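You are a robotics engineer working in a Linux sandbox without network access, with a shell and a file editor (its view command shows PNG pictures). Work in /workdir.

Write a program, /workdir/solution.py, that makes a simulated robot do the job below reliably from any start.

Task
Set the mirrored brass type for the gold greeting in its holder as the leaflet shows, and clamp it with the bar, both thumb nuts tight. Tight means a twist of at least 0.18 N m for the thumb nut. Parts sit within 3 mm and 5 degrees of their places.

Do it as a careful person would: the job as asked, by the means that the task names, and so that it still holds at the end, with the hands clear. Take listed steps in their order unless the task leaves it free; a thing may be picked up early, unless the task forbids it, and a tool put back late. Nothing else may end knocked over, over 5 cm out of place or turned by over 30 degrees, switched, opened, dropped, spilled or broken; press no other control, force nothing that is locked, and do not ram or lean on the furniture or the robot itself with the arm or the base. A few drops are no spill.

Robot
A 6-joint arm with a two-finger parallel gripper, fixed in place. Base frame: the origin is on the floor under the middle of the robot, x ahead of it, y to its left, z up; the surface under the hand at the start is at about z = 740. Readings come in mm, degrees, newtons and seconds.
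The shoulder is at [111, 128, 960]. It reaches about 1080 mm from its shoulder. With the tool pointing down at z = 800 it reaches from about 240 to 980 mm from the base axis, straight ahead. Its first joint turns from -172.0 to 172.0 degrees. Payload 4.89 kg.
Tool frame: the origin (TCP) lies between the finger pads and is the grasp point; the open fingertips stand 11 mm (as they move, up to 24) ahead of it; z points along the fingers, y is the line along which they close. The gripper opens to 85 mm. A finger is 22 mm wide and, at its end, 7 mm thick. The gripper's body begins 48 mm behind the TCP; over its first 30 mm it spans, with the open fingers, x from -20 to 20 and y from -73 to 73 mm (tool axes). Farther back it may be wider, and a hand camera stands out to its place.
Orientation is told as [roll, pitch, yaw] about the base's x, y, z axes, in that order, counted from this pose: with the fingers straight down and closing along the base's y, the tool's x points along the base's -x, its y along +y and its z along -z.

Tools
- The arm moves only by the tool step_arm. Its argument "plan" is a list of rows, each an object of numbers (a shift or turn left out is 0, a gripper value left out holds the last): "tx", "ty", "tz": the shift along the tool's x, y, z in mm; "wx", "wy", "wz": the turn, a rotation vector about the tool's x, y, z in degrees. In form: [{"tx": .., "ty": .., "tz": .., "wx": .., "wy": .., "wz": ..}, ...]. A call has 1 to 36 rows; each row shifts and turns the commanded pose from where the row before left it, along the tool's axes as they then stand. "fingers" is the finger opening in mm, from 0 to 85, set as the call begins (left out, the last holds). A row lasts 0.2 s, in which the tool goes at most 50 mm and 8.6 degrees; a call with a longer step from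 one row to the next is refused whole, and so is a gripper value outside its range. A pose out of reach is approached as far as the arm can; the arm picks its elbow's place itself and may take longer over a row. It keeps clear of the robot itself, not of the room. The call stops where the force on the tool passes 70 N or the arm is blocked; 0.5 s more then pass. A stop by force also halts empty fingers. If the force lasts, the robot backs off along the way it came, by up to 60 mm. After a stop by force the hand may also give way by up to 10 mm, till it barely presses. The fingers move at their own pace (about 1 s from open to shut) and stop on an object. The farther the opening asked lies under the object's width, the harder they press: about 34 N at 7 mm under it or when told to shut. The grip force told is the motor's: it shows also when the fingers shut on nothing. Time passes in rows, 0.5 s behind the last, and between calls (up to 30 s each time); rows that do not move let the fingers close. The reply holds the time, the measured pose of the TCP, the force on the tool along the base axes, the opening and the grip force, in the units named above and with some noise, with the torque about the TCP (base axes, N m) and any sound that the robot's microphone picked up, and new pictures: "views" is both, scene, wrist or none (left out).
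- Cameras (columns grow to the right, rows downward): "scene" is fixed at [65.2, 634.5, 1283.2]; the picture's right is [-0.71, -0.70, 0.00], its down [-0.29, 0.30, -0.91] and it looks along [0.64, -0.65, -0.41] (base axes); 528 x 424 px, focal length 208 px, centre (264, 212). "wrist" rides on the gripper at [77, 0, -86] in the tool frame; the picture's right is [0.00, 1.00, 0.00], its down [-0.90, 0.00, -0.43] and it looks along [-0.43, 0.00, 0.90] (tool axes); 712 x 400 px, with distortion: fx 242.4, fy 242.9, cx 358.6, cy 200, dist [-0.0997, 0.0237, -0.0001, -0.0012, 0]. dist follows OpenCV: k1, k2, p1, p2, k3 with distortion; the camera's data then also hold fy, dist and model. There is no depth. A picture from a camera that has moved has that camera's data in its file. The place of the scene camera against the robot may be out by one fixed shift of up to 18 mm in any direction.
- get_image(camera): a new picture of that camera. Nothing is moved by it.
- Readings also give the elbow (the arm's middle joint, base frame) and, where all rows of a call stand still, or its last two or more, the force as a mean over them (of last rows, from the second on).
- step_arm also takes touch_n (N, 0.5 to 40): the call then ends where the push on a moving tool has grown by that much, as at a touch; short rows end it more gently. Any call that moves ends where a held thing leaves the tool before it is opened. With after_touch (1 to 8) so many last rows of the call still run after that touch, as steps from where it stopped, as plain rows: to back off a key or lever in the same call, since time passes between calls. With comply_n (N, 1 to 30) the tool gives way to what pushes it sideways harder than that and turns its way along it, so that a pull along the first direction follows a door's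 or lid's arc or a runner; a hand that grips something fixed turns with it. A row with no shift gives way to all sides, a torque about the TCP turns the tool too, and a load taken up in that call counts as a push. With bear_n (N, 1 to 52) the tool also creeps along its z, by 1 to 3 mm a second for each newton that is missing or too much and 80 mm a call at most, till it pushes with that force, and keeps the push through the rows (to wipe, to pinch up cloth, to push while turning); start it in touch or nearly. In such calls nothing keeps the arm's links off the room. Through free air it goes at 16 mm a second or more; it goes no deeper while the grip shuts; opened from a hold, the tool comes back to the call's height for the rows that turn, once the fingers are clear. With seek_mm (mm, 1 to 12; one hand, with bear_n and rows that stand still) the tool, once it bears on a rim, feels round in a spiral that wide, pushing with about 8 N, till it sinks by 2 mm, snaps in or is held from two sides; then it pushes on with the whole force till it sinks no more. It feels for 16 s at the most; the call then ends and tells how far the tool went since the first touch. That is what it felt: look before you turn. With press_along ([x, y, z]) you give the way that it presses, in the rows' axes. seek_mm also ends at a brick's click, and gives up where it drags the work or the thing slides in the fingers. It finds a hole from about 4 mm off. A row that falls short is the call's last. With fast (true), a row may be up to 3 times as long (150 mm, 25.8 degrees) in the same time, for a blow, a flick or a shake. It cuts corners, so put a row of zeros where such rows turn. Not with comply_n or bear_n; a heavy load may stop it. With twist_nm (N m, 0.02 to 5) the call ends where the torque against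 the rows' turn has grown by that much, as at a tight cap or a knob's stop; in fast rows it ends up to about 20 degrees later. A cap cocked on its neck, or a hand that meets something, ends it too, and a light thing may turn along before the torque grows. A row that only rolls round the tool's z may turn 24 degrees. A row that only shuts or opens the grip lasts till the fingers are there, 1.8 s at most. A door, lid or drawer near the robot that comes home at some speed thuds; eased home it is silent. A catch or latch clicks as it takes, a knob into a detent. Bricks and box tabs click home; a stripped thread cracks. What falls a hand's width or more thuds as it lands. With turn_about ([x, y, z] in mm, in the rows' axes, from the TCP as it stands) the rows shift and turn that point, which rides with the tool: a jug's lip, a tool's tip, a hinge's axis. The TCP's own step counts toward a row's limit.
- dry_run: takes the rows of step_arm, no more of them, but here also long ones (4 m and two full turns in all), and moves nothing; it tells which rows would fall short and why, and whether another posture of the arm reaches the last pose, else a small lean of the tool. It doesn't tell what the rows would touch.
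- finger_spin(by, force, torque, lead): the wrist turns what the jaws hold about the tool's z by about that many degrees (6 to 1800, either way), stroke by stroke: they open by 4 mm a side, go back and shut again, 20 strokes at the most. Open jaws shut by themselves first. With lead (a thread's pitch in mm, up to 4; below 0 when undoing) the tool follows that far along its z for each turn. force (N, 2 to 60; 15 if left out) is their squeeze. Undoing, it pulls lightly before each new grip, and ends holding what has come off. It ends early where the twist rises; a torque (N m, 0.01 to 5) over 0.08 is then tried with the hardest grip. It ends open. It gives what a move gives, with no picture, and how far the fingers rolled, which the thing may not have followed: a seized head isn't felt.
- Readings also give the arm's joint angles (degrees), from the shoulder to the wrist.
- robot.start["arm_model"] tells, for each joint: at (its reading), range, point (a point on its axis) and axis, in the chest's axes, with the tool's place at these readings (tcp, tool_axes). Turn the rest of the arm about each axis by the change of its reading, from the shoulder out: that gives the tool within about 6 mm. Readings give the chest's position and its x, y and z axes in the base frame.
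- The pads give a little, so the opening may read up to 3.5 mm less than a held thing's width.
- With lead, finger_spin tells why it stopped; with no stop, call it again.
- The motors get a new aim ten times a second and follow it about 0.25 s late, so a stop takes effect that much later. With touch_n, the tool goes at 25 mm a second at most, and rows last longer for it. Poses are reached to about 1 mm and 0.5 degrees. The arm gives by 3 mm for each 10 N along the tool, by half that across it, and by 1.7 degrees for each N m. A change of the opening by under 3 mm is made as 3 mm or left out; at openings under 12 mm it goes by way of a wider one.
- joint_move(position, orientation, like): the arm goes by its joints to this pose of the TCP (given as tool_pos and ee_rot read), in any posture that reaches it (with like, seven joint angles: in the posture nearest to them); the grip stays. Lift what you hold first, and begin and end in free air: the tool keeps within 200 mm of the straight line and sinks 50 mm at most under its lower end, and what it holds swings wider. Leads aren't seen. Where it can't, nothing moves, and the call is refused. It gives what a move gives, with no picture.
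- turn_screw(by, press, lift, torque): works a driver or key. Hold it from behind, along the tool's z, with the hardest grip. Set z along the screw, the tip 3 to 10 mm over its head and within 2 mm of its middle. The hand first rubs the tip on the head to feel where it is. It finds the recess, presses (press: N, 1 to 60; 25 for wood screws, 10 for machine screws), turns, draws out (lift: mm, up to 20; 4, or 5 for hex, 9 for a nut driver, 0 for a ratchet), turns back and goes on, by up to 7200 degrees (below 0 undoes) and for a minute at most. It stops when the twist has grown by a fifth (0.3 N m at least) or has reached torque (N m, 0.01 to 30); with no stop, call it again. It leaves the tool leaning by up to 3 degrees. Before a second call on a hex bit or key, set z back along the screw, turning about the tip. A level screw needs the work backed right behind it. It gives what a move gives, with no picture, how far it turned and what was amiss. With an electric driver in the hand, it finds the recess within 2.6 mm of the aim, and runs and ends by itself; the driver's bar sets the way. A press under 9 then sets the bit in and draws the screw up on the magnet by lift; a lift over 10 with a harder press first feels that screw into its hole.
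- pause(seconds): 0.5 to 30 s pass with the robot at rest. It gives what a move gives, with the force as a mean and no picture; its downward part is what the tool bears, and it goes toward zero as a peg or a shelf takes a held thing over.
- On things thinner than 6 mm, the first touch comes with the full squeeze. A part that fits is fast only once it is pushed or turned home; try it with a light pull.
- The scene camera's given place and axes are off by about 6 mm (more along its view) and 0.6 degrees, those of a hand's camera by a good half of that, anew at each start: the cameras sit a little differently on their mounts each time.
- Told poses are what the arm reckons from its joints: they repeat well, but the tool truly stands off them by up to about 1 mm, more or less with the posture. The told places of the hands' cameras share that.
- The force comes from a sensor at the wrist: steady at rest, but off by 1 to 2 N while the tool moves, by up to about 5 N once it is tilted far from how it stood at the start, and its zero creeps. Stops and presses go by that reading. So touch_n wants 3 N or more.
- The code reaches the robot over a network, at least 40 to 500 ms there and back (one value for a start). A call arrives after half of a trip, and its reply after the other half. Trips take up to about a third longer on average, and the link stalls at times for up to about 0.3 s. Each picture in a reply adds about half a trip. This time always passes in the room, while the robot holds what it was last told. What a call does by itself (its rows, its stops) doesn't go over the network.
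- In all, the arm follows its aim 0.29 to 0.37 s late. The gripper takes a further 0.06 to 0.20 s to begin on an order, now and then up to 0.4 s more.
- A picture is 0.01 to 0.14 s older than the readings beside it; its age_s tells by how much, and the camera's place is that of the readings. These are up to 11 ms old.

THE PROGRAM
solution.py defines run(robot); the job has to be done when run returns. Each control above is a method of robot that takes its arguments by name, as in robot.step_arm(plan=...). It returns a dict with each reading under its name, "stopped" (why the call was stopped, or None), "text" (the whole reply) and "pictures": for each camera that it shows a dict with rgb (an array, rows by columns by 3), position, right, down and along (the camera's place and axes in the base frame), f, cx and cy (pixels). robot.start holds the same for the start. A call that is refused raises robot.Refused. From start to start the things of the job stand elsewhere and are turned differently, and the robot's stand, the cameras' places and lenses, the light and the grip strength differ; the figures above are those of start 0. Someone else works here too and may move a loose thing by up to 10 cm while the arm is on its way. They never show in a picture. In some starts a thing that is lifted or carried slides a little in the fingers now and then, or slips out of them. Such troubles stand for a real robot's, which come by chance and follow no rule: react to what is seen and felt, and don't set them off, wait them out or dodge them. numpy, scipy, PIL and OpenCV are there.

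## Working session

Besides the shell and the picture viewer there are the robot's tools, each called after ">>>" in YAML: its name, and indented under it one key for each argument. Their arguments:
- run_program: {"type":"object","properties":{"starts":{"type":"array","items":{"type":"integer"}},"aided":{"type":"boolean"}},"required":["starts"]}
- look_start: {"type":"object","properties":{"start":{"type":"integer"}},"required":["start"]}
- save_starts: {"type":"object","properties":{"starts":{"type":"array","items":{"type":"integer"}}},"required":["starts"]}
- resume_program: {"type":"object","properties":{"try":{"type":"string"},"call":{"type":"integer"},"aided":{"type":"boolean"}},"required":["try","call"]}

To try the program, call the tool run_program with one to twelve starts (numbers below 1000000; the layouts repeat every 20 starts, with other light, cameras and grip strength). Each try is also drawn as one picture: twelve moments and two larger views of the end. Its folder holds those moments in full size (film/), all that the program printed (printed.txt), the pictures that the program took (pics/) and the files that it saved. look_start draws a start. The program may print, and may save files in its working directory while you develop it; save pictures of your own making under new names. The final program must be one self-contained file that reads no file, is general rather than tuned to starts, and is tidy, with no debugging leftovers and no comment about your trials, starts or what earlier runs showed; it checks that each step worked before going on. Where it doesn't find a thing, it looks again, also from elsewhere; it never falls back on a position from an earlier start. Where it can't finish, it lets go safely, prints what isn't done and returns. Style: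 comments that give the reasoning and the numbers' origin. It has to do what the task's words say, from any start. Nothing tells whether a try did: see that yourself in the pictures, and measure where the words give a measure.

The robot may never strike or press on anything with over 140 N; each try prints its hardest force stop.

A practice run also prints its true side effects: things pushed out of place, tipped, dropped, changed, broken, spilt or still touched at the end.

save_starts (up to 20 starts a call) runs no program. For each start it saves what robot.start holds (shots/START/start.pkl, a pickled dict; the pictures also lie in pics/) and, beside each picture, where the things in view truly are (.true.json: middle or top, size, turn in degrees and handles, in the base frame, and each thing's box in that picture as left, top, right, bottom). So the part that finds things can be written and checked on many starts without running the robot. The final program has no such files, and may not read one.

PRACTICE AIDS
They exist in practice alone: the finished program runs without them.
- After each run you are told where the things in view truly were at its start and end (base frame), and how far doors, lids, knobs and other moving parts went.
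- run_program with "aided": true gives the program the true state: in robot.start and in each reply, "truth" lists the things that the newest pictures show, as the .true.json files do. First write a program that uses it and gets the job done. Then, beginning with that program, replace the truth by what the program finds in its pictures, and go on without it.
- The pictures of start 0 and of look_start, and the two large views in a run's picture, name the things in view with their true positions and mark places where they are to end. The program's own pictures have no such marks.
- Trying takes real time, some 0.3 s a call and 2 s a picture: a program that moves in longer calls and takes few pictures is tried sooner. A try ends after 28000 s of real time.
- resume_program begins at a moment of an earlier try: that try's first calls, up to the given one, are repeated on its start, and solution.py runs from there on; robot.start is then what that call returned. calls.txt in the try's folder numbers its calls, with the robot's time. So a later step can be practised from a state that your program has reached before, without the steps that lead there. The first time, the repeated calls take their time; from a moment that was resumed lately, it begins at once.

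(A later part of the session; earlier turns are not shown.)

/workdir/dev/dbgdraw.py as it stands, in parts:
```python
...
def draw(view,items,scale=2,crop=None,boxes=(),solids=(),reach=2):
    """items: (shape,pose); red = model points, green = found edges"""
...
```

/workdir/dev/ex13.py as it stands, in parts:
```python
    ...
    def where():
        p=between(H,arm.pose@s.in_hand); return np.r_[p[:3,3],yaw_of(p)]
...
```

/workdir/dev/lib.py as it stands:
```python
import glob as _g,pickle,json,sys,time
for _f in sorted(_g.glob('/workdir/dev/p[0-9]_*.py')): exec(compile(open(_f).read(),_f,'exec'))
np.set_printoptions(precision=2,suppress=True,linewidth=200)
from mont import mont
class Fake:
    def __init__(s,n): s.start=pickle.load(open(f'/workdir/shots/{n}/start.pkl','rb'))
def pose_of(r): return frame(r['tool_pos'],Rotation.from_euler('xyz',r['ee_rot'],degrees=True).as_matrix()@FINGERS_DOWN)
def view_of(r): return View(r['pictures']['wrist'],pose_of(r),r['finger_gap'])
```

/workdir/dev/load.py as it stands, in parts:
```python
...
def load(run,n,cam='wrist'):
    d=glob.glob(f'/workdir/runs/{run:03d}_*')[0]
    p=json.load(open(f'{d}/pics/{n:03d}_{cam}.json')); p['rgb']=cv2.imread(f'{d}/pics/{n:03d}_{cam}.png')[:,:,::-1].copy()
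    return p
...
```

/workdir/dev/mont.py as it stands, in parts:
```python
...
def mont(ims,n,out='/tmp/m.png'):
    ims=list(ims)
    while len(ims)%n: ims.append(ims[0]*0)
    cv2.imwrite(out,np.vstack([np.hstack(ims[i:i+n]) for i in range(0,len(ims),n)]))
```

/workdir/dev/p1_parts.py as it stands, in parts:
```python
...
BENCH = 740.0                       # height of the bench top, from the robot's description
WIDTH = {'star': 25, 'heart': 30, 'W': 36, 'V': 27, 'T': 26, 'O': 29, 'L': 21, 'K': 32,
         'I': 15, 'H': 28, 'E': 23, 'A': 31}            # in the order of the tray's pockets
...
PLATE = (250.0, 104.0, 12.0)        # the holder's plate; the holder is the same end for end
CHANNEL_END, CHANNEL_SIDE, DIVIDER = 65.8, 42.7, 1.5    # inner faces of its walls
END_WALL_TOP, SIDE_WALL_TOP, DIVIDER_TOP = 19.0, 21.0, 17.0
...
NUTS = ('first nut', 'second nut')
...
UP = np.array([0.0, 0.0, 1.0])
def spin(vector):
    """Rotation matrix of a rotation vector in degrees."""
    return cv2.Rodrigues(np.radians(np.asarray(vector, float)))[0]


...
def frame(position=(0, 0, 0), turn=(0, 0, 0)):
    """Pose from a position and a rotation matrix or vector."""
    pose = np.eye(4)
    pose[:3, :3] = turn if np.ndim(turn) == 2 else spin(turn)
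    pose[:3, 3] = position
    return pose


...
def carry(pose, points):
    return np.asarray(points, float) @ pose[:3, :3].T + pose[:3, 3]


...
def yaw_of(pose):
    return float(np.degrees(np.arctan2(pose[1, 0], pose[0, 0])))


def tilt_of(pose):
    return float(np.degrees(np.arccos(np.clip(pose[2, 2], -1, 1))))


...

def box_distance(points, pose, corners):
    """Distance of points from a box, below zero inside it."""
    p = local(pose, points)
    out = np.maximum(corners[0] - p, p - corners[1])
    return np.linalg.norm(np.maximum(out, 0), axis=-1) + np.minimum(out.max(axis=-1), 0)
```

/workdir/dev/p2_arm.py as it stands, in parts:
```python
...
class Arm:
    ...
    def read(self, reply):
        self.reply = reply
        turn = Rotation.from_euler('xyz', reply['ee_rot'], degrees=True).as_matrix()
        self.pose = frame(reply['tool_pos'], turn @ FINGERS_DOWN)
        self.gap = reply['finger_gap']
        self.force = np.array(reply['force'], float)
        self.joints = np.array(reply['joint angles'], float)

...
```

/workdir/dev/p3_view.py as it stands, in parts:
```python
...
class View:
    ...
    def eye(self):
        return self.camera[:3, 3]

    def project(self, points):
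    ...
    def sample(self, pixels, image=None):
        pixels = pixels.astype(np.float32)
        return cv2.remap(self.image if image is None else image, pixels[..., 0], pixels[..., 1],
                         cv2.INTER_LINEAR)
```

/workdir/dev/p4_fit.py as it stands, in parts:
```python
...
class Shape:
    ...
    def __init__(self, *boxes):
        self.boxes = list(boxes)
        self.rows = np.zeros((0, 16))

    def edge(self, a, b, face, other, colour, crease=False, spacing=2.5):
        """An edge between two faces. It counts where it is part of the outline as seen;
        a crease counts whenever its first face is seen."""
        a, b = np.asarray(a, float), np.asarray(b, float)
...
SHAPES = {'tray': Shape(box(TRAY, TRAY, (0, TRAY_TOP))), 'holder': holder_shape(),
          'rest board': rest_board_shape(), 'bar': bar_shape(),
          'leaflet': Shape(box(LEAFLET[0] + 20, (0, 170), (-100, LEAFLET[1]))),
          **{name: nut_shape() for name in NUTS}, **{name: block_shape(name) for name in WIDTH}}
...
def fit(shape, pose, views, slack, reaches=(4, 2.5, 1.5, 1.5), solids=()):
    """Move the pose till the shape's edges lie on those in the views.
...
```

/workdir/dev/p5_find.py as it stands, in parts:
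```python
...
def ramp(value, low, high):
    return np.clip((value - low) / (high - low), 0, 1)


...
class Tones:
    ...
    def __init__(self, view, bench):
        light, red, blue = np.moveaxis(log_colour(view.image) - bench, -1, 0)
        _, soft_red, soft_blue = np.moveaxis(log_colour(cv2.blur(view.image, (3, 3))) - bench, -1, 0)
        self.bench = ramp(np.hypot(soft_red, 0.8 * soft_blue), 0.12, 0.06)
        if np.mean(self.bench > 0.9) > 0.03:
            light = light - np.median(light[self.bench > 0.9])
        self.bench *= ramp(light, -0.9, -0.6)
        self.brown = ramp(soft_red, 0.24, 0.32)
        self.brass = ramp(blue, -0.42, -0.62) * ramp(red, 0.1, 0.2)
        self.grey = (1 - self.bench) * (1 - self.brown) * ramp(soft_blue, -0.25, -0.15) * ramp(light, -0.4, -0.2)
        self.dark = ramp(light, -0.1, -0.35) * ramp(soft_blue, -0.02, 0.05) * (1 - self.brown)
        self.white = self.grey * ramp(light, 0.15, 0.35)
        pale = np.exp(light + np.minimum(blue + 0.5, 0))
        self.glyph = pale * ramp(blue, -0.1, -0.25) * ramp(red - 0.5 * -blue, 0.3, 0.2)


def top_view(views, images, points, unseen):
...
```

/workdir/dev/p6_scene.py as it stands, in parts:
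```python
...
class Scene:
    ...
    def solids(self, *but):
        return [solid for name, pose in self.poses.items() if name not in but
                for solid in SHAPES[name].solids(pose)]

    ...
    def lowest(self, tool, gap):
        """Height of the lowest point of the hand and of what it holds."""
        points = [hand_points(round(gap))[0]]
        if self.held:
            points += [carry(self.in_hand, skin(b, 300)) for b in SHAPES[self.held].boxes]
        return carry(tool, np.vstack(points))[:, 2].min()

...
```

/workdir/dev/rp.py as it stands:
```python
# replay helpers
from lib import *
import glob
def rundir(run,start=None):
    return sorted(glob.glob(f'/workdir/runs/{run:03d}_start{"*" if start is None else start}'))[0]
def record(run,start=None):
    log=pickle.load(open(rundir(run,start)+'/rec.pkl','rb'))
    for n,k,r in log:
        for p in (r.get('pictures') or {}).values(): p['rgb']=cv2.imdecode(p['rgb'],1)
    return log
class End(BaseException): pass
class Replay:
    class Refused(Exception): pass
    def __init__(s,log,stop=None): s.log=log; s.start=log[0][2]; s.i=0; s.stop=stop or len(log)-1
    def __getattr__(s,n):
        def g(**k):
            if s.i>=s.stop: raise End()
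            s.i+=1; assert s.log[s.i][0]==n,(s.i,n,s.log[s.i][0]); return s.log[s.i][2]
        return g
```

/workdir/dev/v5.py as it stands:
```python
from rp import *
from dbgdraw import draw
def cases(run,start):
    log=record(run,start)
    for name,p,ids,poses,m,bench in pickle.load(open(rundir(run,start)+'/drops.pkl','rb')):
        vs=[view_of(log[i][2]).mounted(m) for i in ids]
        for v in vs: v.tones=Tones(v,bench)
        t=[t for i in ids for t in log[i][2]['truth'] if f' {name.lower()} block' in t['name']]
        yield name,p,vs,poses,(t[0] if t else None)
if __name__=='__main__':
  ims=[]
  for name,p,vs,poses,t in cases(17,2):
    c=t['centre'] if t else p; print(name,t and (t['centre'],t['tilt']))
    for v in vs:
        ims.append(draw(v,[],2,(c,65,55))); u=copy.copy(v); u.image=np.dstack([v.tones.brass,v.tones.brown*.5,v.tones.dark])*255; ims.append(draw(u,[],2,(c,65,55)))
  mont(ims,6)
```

View /workdir/start0/pics/000_wrist.png

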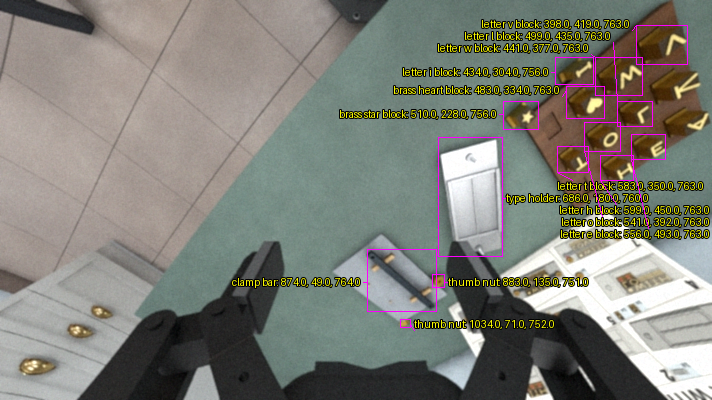

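```bash
cd /workdir; python3 - <<'E'
import json,glob
for s in range(20):
    T={}
    for f in glob.glob(f'shots/{s}/pics/*.true.json'):
        j=json.load(open(f))
        if s==0 and 'wrist' in f: print(json.dumps(j)[:1500])
        L=j if isinstance(j,list) else j.get('things',j)
        for t in L: T[(t['name'],tuple(round(c) for c in t['centre']))]=t
    print(s,[(k[0][:9],k[1],t.get('tilt')) for k,t in T.items() if 'nut' in k[0] or 'bar' in k[0]])
E
```

```text
{"time_s": 0.0, "things": [{"name": "type holder", "centre": [686.0, 180.0, 760.0], "size": [250.0, 104.0, 40.0], "yaw": 17.0, "tilt": 0, "foot_top_z": [740.0, 780.0], "box": [438, 137, 502, 256]}, {"name": "brass star block", "centre": [510.0, 228.0, 756.0], "size": [25.0, 40.0, 32.0], "yaw": -132.0, "tilt": 0, "foot_top_z": [740.0, 772.0], "box": [503, 101, 538, 129]}, {"name": "letter w block", "centre": [441.0, 377.0, 763.0], "size": [36.0, 40.0, 32.0], "yaw": -45.0, "tilt": 0, "foot_top_z": [747.0, 779.0], "box": [595, 57, 642, 95]}, {"name": "letter i block", "centre": [434.0, 304.0, 756.0], "size": [15.0, 40.0, 32.0], "yaw": 43.0, "tilt": 0, "foot_top_z": [740.0, 772.0], "box": [555, 57, 593, 84]}, {"name": "letter t block", "centre": [583.0, 350.0, 763.0], "size": [26.0, 40.0, 32.0], "yaw": -45.0, "tilt": 0, "foot_top_z": [747.0, 779.0], "box": [557, 146, 588, 172]}, {"name": "letter h block", "centre": [599.0, 450.0, 763.0], "size": [28.0, 40.0, 32.0], "yaw": -45.0, "tilt": 0, "foot_top_z": [747.0, 779.0], "box": [600, 155, 633, 180]}, {"name": "letter l block", "centre": [499.0, 435.0, 763.0], "size": [21.0, 40.0, 32.0], "yaw": -45.0, "tilt": 0, "foot_top_z": [747.0, 779.0], "box": [617, 101, 652, 126]}, {"name": "letter o block", "centre": [541.0, 392.0, 763.0], "size": [29.0, 40.0, 32.0], "yaw":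 -45.0, "tilt": 0, "foot_top_z": [747.0, 779.0], "box": [584, 122, 620, 151]}, {"name": "letter v block", "centre": [398.0, 419.0, 763.0], "size": [27.0, 40.0, 32.0], "yaw"
0 [('clamp bar', (874, 49, 764), 0), ('thumb nut', (883, 135, 751), 24), ('thumb nut', (1034, 71, 752), 35)]
1 [('clamp bar', (862, 61, 764), 0), ('thumb nut', (926, 197, 746), 0)]
2 [('clamp bar', (866, 209, 764), 0), ('thumb nut', (883, 94, 755), 0), ('thumb nut', (907, 310, 755), 0)]
3 [('clamp bar', (881, 133, 764), 0), ('thumb nut', (1008, 132, 755), 0), ('thumb nut', (971, 77, 755), 0)]
4 [('clamp bar', (847, 168, 764), 0), ('thumb nut', (932, 191, 755), 0), ('thumb nut', (978, 165, 755), 0)]
5 [('clamp bar', (902, 173, 764), 0), ('thumb nut', (1030, 183, 755), 0), ('thumb nut', (951, 66, 752), 34)]
6 [('clamp bar', (610, -488, 764), 0), ('thumb nut', (732, -566, 755), 0)]
7 [('clamp bar', (626, -519, 764), 0), ('thumb nut', (614, -605, 755), 0), ('thumb nut', (556, -575, 755), 0)]
8 [('clamp bar', (616, 622, 764), 0), ('thumb nut', (730, 634, 751), 28), ('thumb nut', (558, 745, 746), 0)]
9 [('clamp bar', (838, 230, 764), 0), ('thumb nut', (921, 263, 755), 0), ('thumb nut', (824, 296, 752), 32)]
10 [('clamp bar', (519, 608, 764), 0), ('thumb nut', (555, 596, 755), 0), ('thumb nut', (613, 605, 755), 0)]
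11 [('clamp bar', (605, -519, 764), 0), ('thumb nut', (710, -633, 755), 0)]
12 [('clamp bar', (606, -617, 764), 0), ('thumb nut', (697, -661, 755), 0), ('thumb nut', (654, -563, 751), 24)]
13 [('clamp bar', (800, 196, 764), 0), ('thumb nut', (824, 295, 752), 29), ('thumb nut', (849, 337, 746), 0)]
14 [('clamp bar', (625, -565, 764), 0), ('thumb nut', (551, -658, 755), 0), ('thumb nut', (706, -529, 755), 0)]
15 [('clamp bar', (625, -430, 764), 0), ('thumb nut', (719, -506, 755), 0), ('thumb nut', (624, -491, 755), 0)]
16 [('clamp bar', (944, 140, 764), 0), ('thumb nut', (892, 39, 755), 0)]
17 [('clamp bar', (831, 173, 764), 0), ('thumb nut', (974, 213, 753), 43), ('thumb nut', (876, 90, 755), 0)]
18 [('clamp bar', (611, -515, 764), 0), ('thumb nut', (576, -618, 755), 0), ('thumb nut', (671, -604, 755), 0)]
19 [('clamp bar', (906, 104, 764), 0), ('thumb nut', (942, 62, 755), 0), ('thumb nut', (948, 215, 755), 0)]
```

```bash
cd /workdir/dev; python3 - <<'E'
import re
s=open('p5_find.py').read()
s=s.replace("""        self.brass = ramp(blue, -0.42, -0.62) * ramp(red, 0.1, 0.2)
""","")
s=s.replace("""        self.glyph = pale * ramp(blue, -0.1, -0.25) * ramp(red - 0.5 * -blue, 0.3, 0.2)
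""","""        self.glyph = pale * ramp(blue, -0.1, -0.25) * ramp(red - 0.5 * -blue, 0.3, 0.2)
        self.brass = np.maximum(ramp(blue, -0.2, -0.35), cv2.dilate(ramp(self.glyph, 0.6, 0.9), np.ones((3, 3))))
""")
s=s.rstrip('\n')+'''


def outlines(view, solids):
    """The outline of each solid in the picture, in eighths of a pixel."""
    return [cv2.convexHull(np.int32(8 * view.project(carry(pose, corner_points(corners)))))
            for pose, corners in solids]


def painted(outline_list, shape, origin=(0, 0)):
    mask = np.zeros(shape, np.uint8)
    for outline in outline_list:
        cv2.fillConvexPoly(mask, outline - 8 * np.int32(origin), 1, cv2.LINE_8, 3)
    return mask


def unexplained(view, image, solids):
    """An image of a material turned into votes: +1 for it, -1 against it, and 0 where the
    hand or a known solid is in the picture."""
    known = painted(outlines(view, [*view.hand[:-1], *solids]), image.shape)
    return ((2 * image - 1) * (1 - cv2.dilate(known, np.ones((3, 3))))).astype(np.float32)


def covered(views, votes, solids):
    """The sum of the votes inside the outline of the solids, and how many were cast there."""
    total = cast = 0.0
    for view, image in zip(views, votes):
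        shapes = outlines(view, solids)
        pixels = np.vstack(shapes)[:, 0] // 8
        low, high = np.maximum(pixels.min(axis=0), 0), np.maximum(pixels.max(axis=0) + 2, 0)
        patch = image[low[1]:high[1], low[0]:high[0]]
        if patch.size:
            inside = patch[painted(shapes, patch.shape, low) > 0]
            total, cast = total + inside.sum(), cast + np.abs(inside).sum()
    return total, cast


def find_middle(views, votes, near, radius):
    """The point near the one given round which all views show the material within the radius."""
    ticks = np.arange(-36, 37, 3.0)
    points = np.stack(np.meshgrid(ticks, ticks, np.arange(6, 66, 3.0)), -1).reshape(-1, len(ticks), 3)
    points += (near[0], near[1], BENCH)
    score = -np.linalg.norm(points - near, axis=-1) / 300
    for view, image in zip(views, votes):
        sigma = 0.7 * radius * view.focal[0] / np.linalg.norm(view.eye - near)
        score += view.sample(view.project(points), cv2.GaussianBlur(image, (0, 0), sigma))
    return points.reshape(-1, 3)[score.argmax()]


def find_pose(shape, views, votes, starts, solids):
    """The pose of a thing that may lie any way up: the best of the starts are nudged till
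    the outline covers the most votes, then fitted to the edges.

    Returns the pose, its share of agreeing edge points, and its mean vote."""
    def cover(pose):
        return covered(views, votes, shape.solids(pose))[0]

    def nudged(pose, mm):
        best = cover(pose)
        # Turns are taken about the middle, and move the farthest corner about as much.
        steps = np.eye(6) * np.repeat([mm, np.degrees(1.3 * mm / shape.radius)], 3)
        for _ in range(4):
            before = best
            for step in [*steps, *-steps]:
                trial = pose @ frame(shape.middle + step[:3], step[3:]) @ frame(-shape.middle)
                if (score := cover(trial)) > best:
                    pose, best = trial, score
            if best == before:
                break
        return pose

    poses = starts
    for mm, keep in ((4, 24), (2, 12), (1, 6)):
        poses = [nudged(p, mm) for p in sorted(poses, key=cover, reverse=True)[:keep]]
    fits = [fit(shape, p, views, (3, 3, 3, 8, 8, 8), solids=solids) for p in poses]
    most = max(1.0, *(cover(p) for p in poses))
    pose, share = max(fits, key=lambda f: f[1] + 2 * cover(f[0]) / most)
    total, cast = covered(views, votes, shape.solids(pose))
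    return pose, share, total / max(cast, 1.0)


'''
open('p5_find.py','w').write(s)
s=open('p1_parts.py').read()
s=s.replace('''def box_distance(''','''def corner_points(corners):
    return np.where(np.arange(8)[:, None] & (1, 2, 4), corners[1], corners[0])


def box_distance(''')
s=s.replace("CHANNEL_END, CHANNEL_SIDE, DIVIDER = 65.8, 42.7, 1.5    # inner faces of its walls","CHANNEL_END, CHANNEL_SIDE, ROW_Y = 65.5, 43.0, 22.5     # inner faces of its walls; a row's middle")
open('p1_parts.py','w').write(s)
s=open('p4_fit.py').read()
s=s.replace('''        self.rows = np.zeros((0, 16))
''','''        self.rows = np.zeros((0, 16))
        corners = np.vstack(boxes)
        self.middle = (corners.min(axis=0) + corners.max(axis=0)) / 2
        self.radius = np.linalg.norm(corners - self.middle, axis=1).max()
''')
open('p4_fit.py','w').write(s)
E
sed -i 's/skin(b, 300)/corner_points(b)/' p6_scene.py
cat > v6.py <<'E'
from v5 import *
def turns():
    out=[]
    for tilt in range(0,181,30):
        n=max(1,round(12*np.sin(np.radians(tilt))))
        for b in np.arange(n)*360/n:
            for y in range(0,180,20): out.append(spin((0,0,b))@spin((tilt,0,0))@spin((0,0,y)))
    return out
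ims=[]
for st in (2,31):
  for name,p,vs,poses,t in cases(17,st):
    t0=time.time()
    sol=[s for n,q in poses.items() if n!=name and (n in WIDTH or n in NUTS) for s in SHAPES[n].solids(q)]
    votes=[unexplained(v,v.tones.brass,sol) for v in vs]
    sh=SHAPES[name]
    c=find_middle(vs,votes,np.array(p,float),14)
    starts=[frame(c,R)@frame(-sh.middle) for R in turns()]
    pose,share,fill=find_pose(sh,vs,votes,starts,sol)
    print(name,t and (t['centre'],t['tilt'],t['yaw']),c,carry(pose,UP*16),round(tilt_of(pose)),round(yaw_of(pose)),round(share,2),round(fill,2),round(time.time()-t0,1))
    for v in vs: ims.append(draw(v,[],2,(c,55,45),boxes=sh.solids(pose)))
mont(ims,6)
E
cat mont.py; python3 v6.py
```

```text
import cv2,numpy as np,glob,sys
def mont(ims,n,out='/tmp/m.png'):
    ims=list(ims)
    while len(ims)%n: ims.append(ims[0]*0)
    cv2.imwrite(out,np.vstack([np.hstack(ims[i:i+n]) for i in range(0,len(ims),n)]))
T ([510.0, 468.0, 765.0], 90, -60.0) [508.88 468.35 767.  ] [510.15 467.27 764.2 ] 90 -128 0.78 0.97 1.6
V ([462.0, 629.0, 768.0], 0, -134.0) [463.74 626.13 758.  ] [461.03 629.26 765.1 ] 7 47 0.27 0.36 1.0
I ([688.0, 283.0, 763.0], 87, 165.0) [688.09 283.23 764.  ] [687.95 282.79 762.77] 87 -15 0.66 0.97 1.1
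H ([492.0, 220.0, 756.0], 0, -103.0) [491.26 222.32 749.  ] [492.14 220.48 755.58] 1 78 0.83 0.39 1.0
O ([599.0, 478.0, 764.0], 26, -153.0) [596.04 484.77 764.  ] [599.28 477.46 763.67] 26 27 0.87 0.55 1.0
heart ([505.0, 286.0, 755.0], 90, -106.0) [505.37 285.3  761.  ] [505.39 285.01 754.03] 90 178 0.74 0.92 0.8
E ([713.0, 317.0, 769.0], 105, 76.0) [713.   318.07 773.  ] [713.17 316.83 769.73] 104 75 0.73 0.88 1.0
T ([558.0, -125.0, 765.0], 90, -84.0) [ 558.09 -122.07  767.  ] [ 558.23 -124.7   764.57] 91 -109 0.68 0.97 1.0
V ([627.0, 25.0, 768.0], 0, -177.0) [627.51  21.94 755.  ] [626.89  19.94 755.18] 150 3 0.34 0.35 0.9
I ([667.0, -255.0, 765.0], 66, -128.0) [ 665.96 -256.17  767.  ] [ 667.27 -255.23  764.28] 65 -128 0.83 0.93 1.1
H ([427.0, -185.0, 756.0], 0, -8.0) [ 426.58 -185.85  746.  ] [ 426.93 -185.02  755.69] 0 -8 0.88 0.45 1.0
O ([630.0, -176.0, 764.0], 32, -177.0) [ 630.93 -166.35  767.  ] [ 630.57 -175.55  763.15] 32 3 0.86 0.61 1.1
heart ([358.0, -188.0, 755.0], 90, -4.0) [ 357.75 -189.32  761.  ] [ 358.56 -188.    754.4 ] 89 168 0.67 0.91 1.5
E ([620.0, -250.0, 769.0], 105, 98.0) [ 629.15 -300.45  782.  ] [ 633.66 -302.48  776.68] 89 -115 0.53 0.95 1.5
```

View /tmp/m.png

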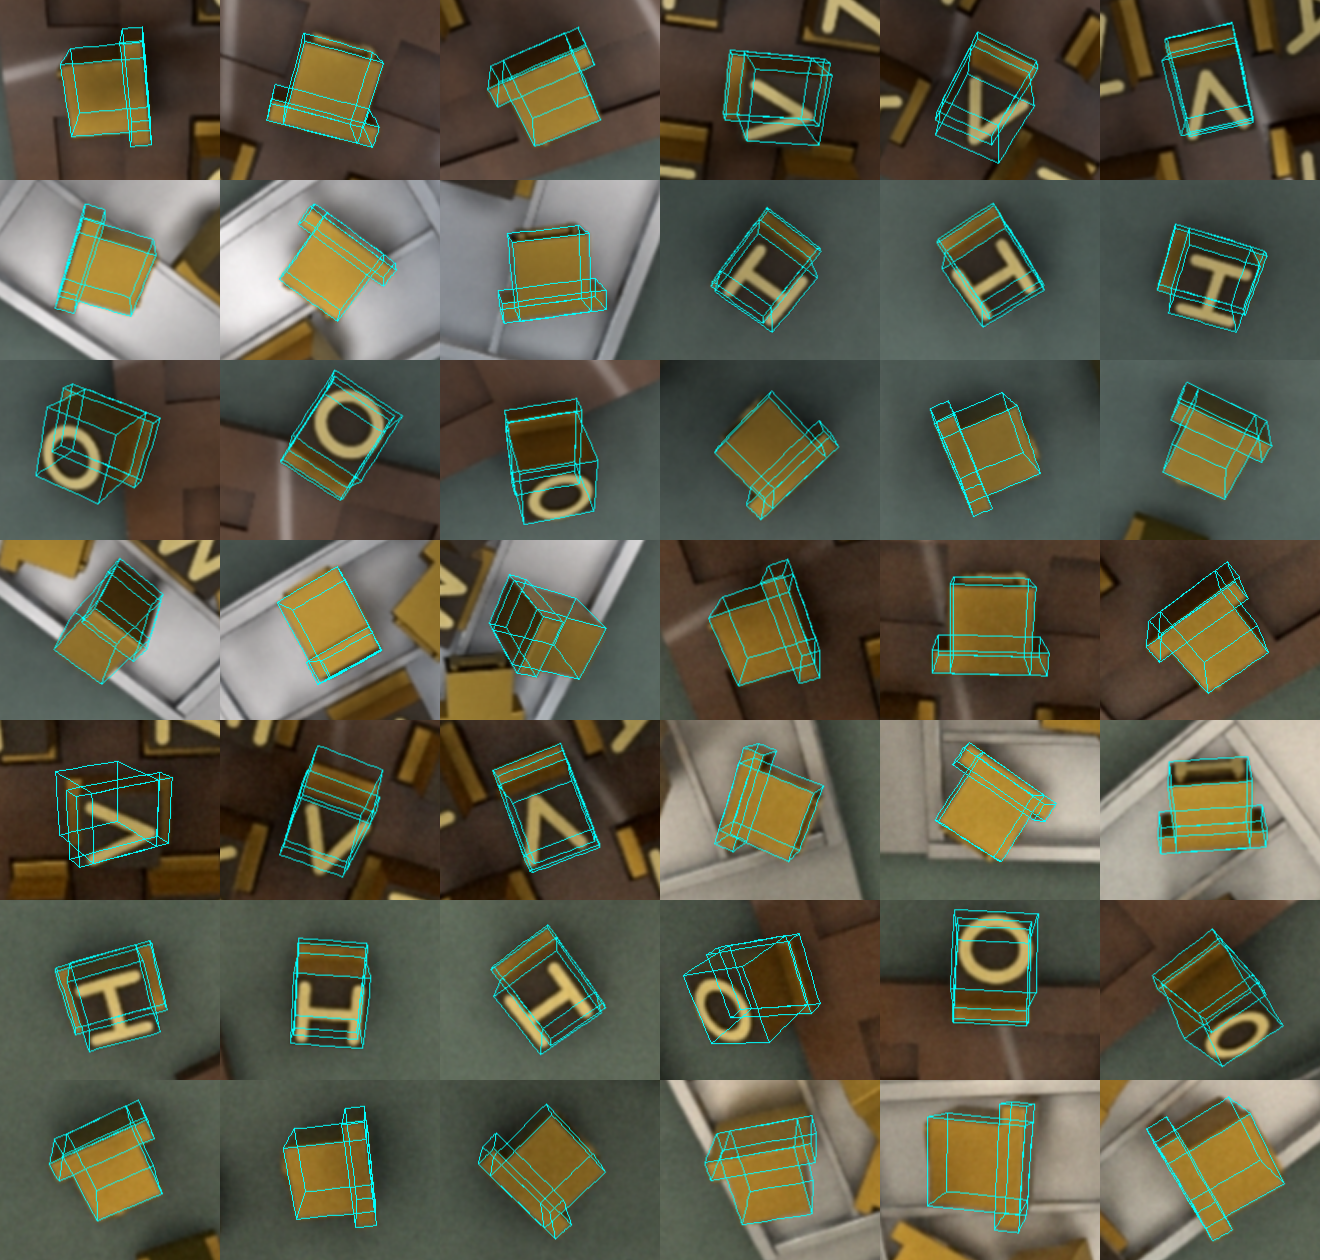

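```bash
cd /workdir/dev; cat ../runs/018_start31/log.txt | head -40; cat > v7.py <<'E'
from rp import *
from dbgdraw import draw
log=record(18,31)
ids=[i for i,(n,k,r) in enumerate(log) if r.get('pictures')]
print(ids)
ims=[cv2.resize(log[i][2]['pictures']['wrist']['rgb'][:,200:520,::-1],None,fx=2,fy=2,interpolation=cv2.INTER_CUBIC) for i in (ids[11],ids[16])]
mont(ims,2)
E
python3 v7.py
```

```text
[9] mount [-1.98 -1.17  7.25  0.04 -0.    0.02]
[11] bar [-0.69 -0.28  0.  ] 0.96
[13] False
[16]   in hand [2.68 0.15 0.06] [0.01 1.51 0.09] 0.96 14.80 [-1.6  0.  -0.4] [ 0.1  -0.4   0.07] [ 603.05 -518.6   759.16] ([605.0, -519.0, 764.0], 0)
[17]   in hand [ 3.7   0.22 -0.57] [0.   1.53 0.07] 0.98 14.80 [-0.8  0.3 -3.5] [0.02 0.   0.  ] [ 601.68 -518.9   777.96] ([605.0, -520.0, 783.0], 0)
[18]   in hand [ 4.14  0.11 -1.04] [0.04 1.52 0.01] 1.00 14.80 [-1.   1.1 -3.1] [-0.09 -0.05  0.  ] [ 601.66 -517.83  812.8 ] ([605.0, -519.0, 819.0], 0)
[19]   in hand [ 4.38  0.17 -0.98] [ 0.09  1.62 -0.  ] 0.99 14.80 [-1.   1.1 -3. ] [-0.09 -0.04  0.  ] [ 601.41 -517.95  812.75] ([605.0, -519.0, 819.0], 0)
[20]   in hand [ 3.75  0.3  -1.04] [0.09 1.33 0.08] 0.98 14.80 [-1.3  0.2 -3.3] [ 0.03 -0.1   0.01] [ 618.62 -278.43  805.09] ([622.0, -279.0, 811.0], 2)
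[20] holder [ 618.02 -278.46  739.62] 176.68 0.98
[23] 1 0 [ 1.04  0.38 45.39 -0.3 ] [ 0.39  1.09 38.44 -0.2 ] [-1.6  0.1 -1.5]
[24]   in hand [ 2.94  0.22 -0.41] [0.1  1.61 0.  ] 0.98 14.80 [-0.2 -0.2 -0.6] [ 0.04 -0.45 -0.01] [ 618.79 -279.59  779.16] ([621.0, -280.0, 785.0], 0)
[27] 2 0 [ 0.63  0.6  45.53 -0.27] [ 0.72  0.69 38.72 -0.17] [-1.2  0.6 -1.7]
[28]   in hand [ 2.91  0.09 -0.09] [ 0.08  1.77 -0.01] 0.97 14.80 [-1.1 -0.1 -0.8] [ 0.03 -0.57  0.01] [ 617.75 -279.08  779.11] ([620.0, -279.0, 785.0], 0)
[31] -1 0 [-1.48 -0.18 45.18 -0.19] [-1.82 -0.28 39.01 -0.19] [-1.3  0.  -2. ]
[32]   in hand [2.65 0.71 0.16] [ 0.01  1.82 -0.04] 0.96 14.80 [-1.3  0.  -1.5] [ 0.04 -0.37  0.02] [ 620.19 -278.78  779.05] ([623.0, -279.0, 785.0], 0)
[35] -2 0 [-2.7   0.58 45.92 -0.22] [-3.76  0.73 39.32 -0.22] [-1.7  0.5 -2.1]
[36]   in hand [2.91 0.38 0.07] [0.12 1.73 0.01] 0.97 14.80 [-1.5  0.6 -2.3] [-0.03 -0.25  0.02] [ 621.49 -279.07  779.23] ([624.0, -279.0, 785.0], 0)
[39] 0 1.50 [-1.31  1.42 46.13 -0.16] [-1.38  1.83 39.13 -0.16] [-1.9  0.2 -1.7]
[40]   in hand [2.94 0.22 0.33] [0.15 1.91 0.02] 0.98 14.80 [-1.8  0.3 -2.2] [ 0.   -0.28  0.02] [ 619.23 -280.2   779.36] ([622.0, -281.0, 785.0], 0)
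[43] 0 -1.50 [-0.34 -1.2  46.03 -0.16] [-1.02 -1.42 39.06 -0.16] [-1.6  0.1 -2.1]
[44]   in hand [2.91 0.08 0.37] [0.2  1.99 0.03] 0.98 14.80 [-1.6  0.4 -2.4] [-0.03 -0.24  0.01] [ 619.17 -276.97  779.2 ] ([622.0, -277.0, 785.0], 0)
[47] 0 0 [-0.84 -0.15 46.34 -0.15] [-1.38  0.49 39.2  -0.05] [-1.6  0.2 -1.9]
[48]   in hand [3.1  0.24 0.21] [ 0.18  2.03 -0.07] 1.00 14.80 [-1.5  0.1 -2.2] [ 0.02 -0.19  0.01] [ 619.17 -279.19  779.14] ([622.0, -279.0, 785.0], 0)
[50] nut room 3.10
[51] nut [ 1.1  -0.15  0.  ] 0.94
[53] False
[55] in hand [ 0.42  0.19 -0.04] [-0.32 -0.07  0.  ] 0.82 25.90
[55] holder [ 618.06 -278.57  739.24] 176.45 0.89
[58] 3 [ 107.14    0.72   47.16 -159.65] [-1.5  0.   0.5] stopped in row 5: the force on the tool changed by as much as was asked; the com
[61] 2 [ 106.93   -0.12   46.76 -159.65] [-1.6  1.   0.5] stopped in row 3: the force on the tool changed by as much as was asked; the com
[64] 1 [ 106.32    0.04   46.46 -159.65] [-1.9  0.3 -0.2] stopped in row 2: the force on the tool changed by as much as was asked; the com
[67] -1 [ 103.62   -0.02   46.26 -159.65] [-1.7  0.4  0.5] stopped in row 3: the force on the tool changed by as much as was asked; the com
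[70] -2 [ 102.95   -0.57   46.16 -159.65] [-1.5  0.2  0.9] stopped in row 3: the force on the tool changed by as much as was asked; the com
[73] -3 [ 101.61    0.05   46.26 -159.65] [-0.9  0.5 -1.3] stopped in row 3: the force on the tool changed by as much as was asked; the com
[76] 0 [ 105.51    0.09   46.06 -159.65] [-1.6  0.4  0.8] stopped in row 3: the force on the tool changed by as much as was asked; the com
[77] spin 21.80 [ 104.95   -0.13   42.96 -149.45] 0.00 -27.60 the grip shut on nothing | 0]]
fingers rolled: 170.0
strokes: 2
stopped: the grip shut on nothing ['mean force', 'fingers rolled', 'strokes']
[78] [([532.0, -280.0, 765.0], -53.0), ([634.0, -485.0, 755.0], -14.0)]
[0, 1, 2, 3, 4, 5, 6, 7, 8, 9, 10, 11, 16, 17, 18, 19, 20, 24, 28, 32, 36, 40, 44, 48, 51, 55, 78, 79, 83, 90]
```

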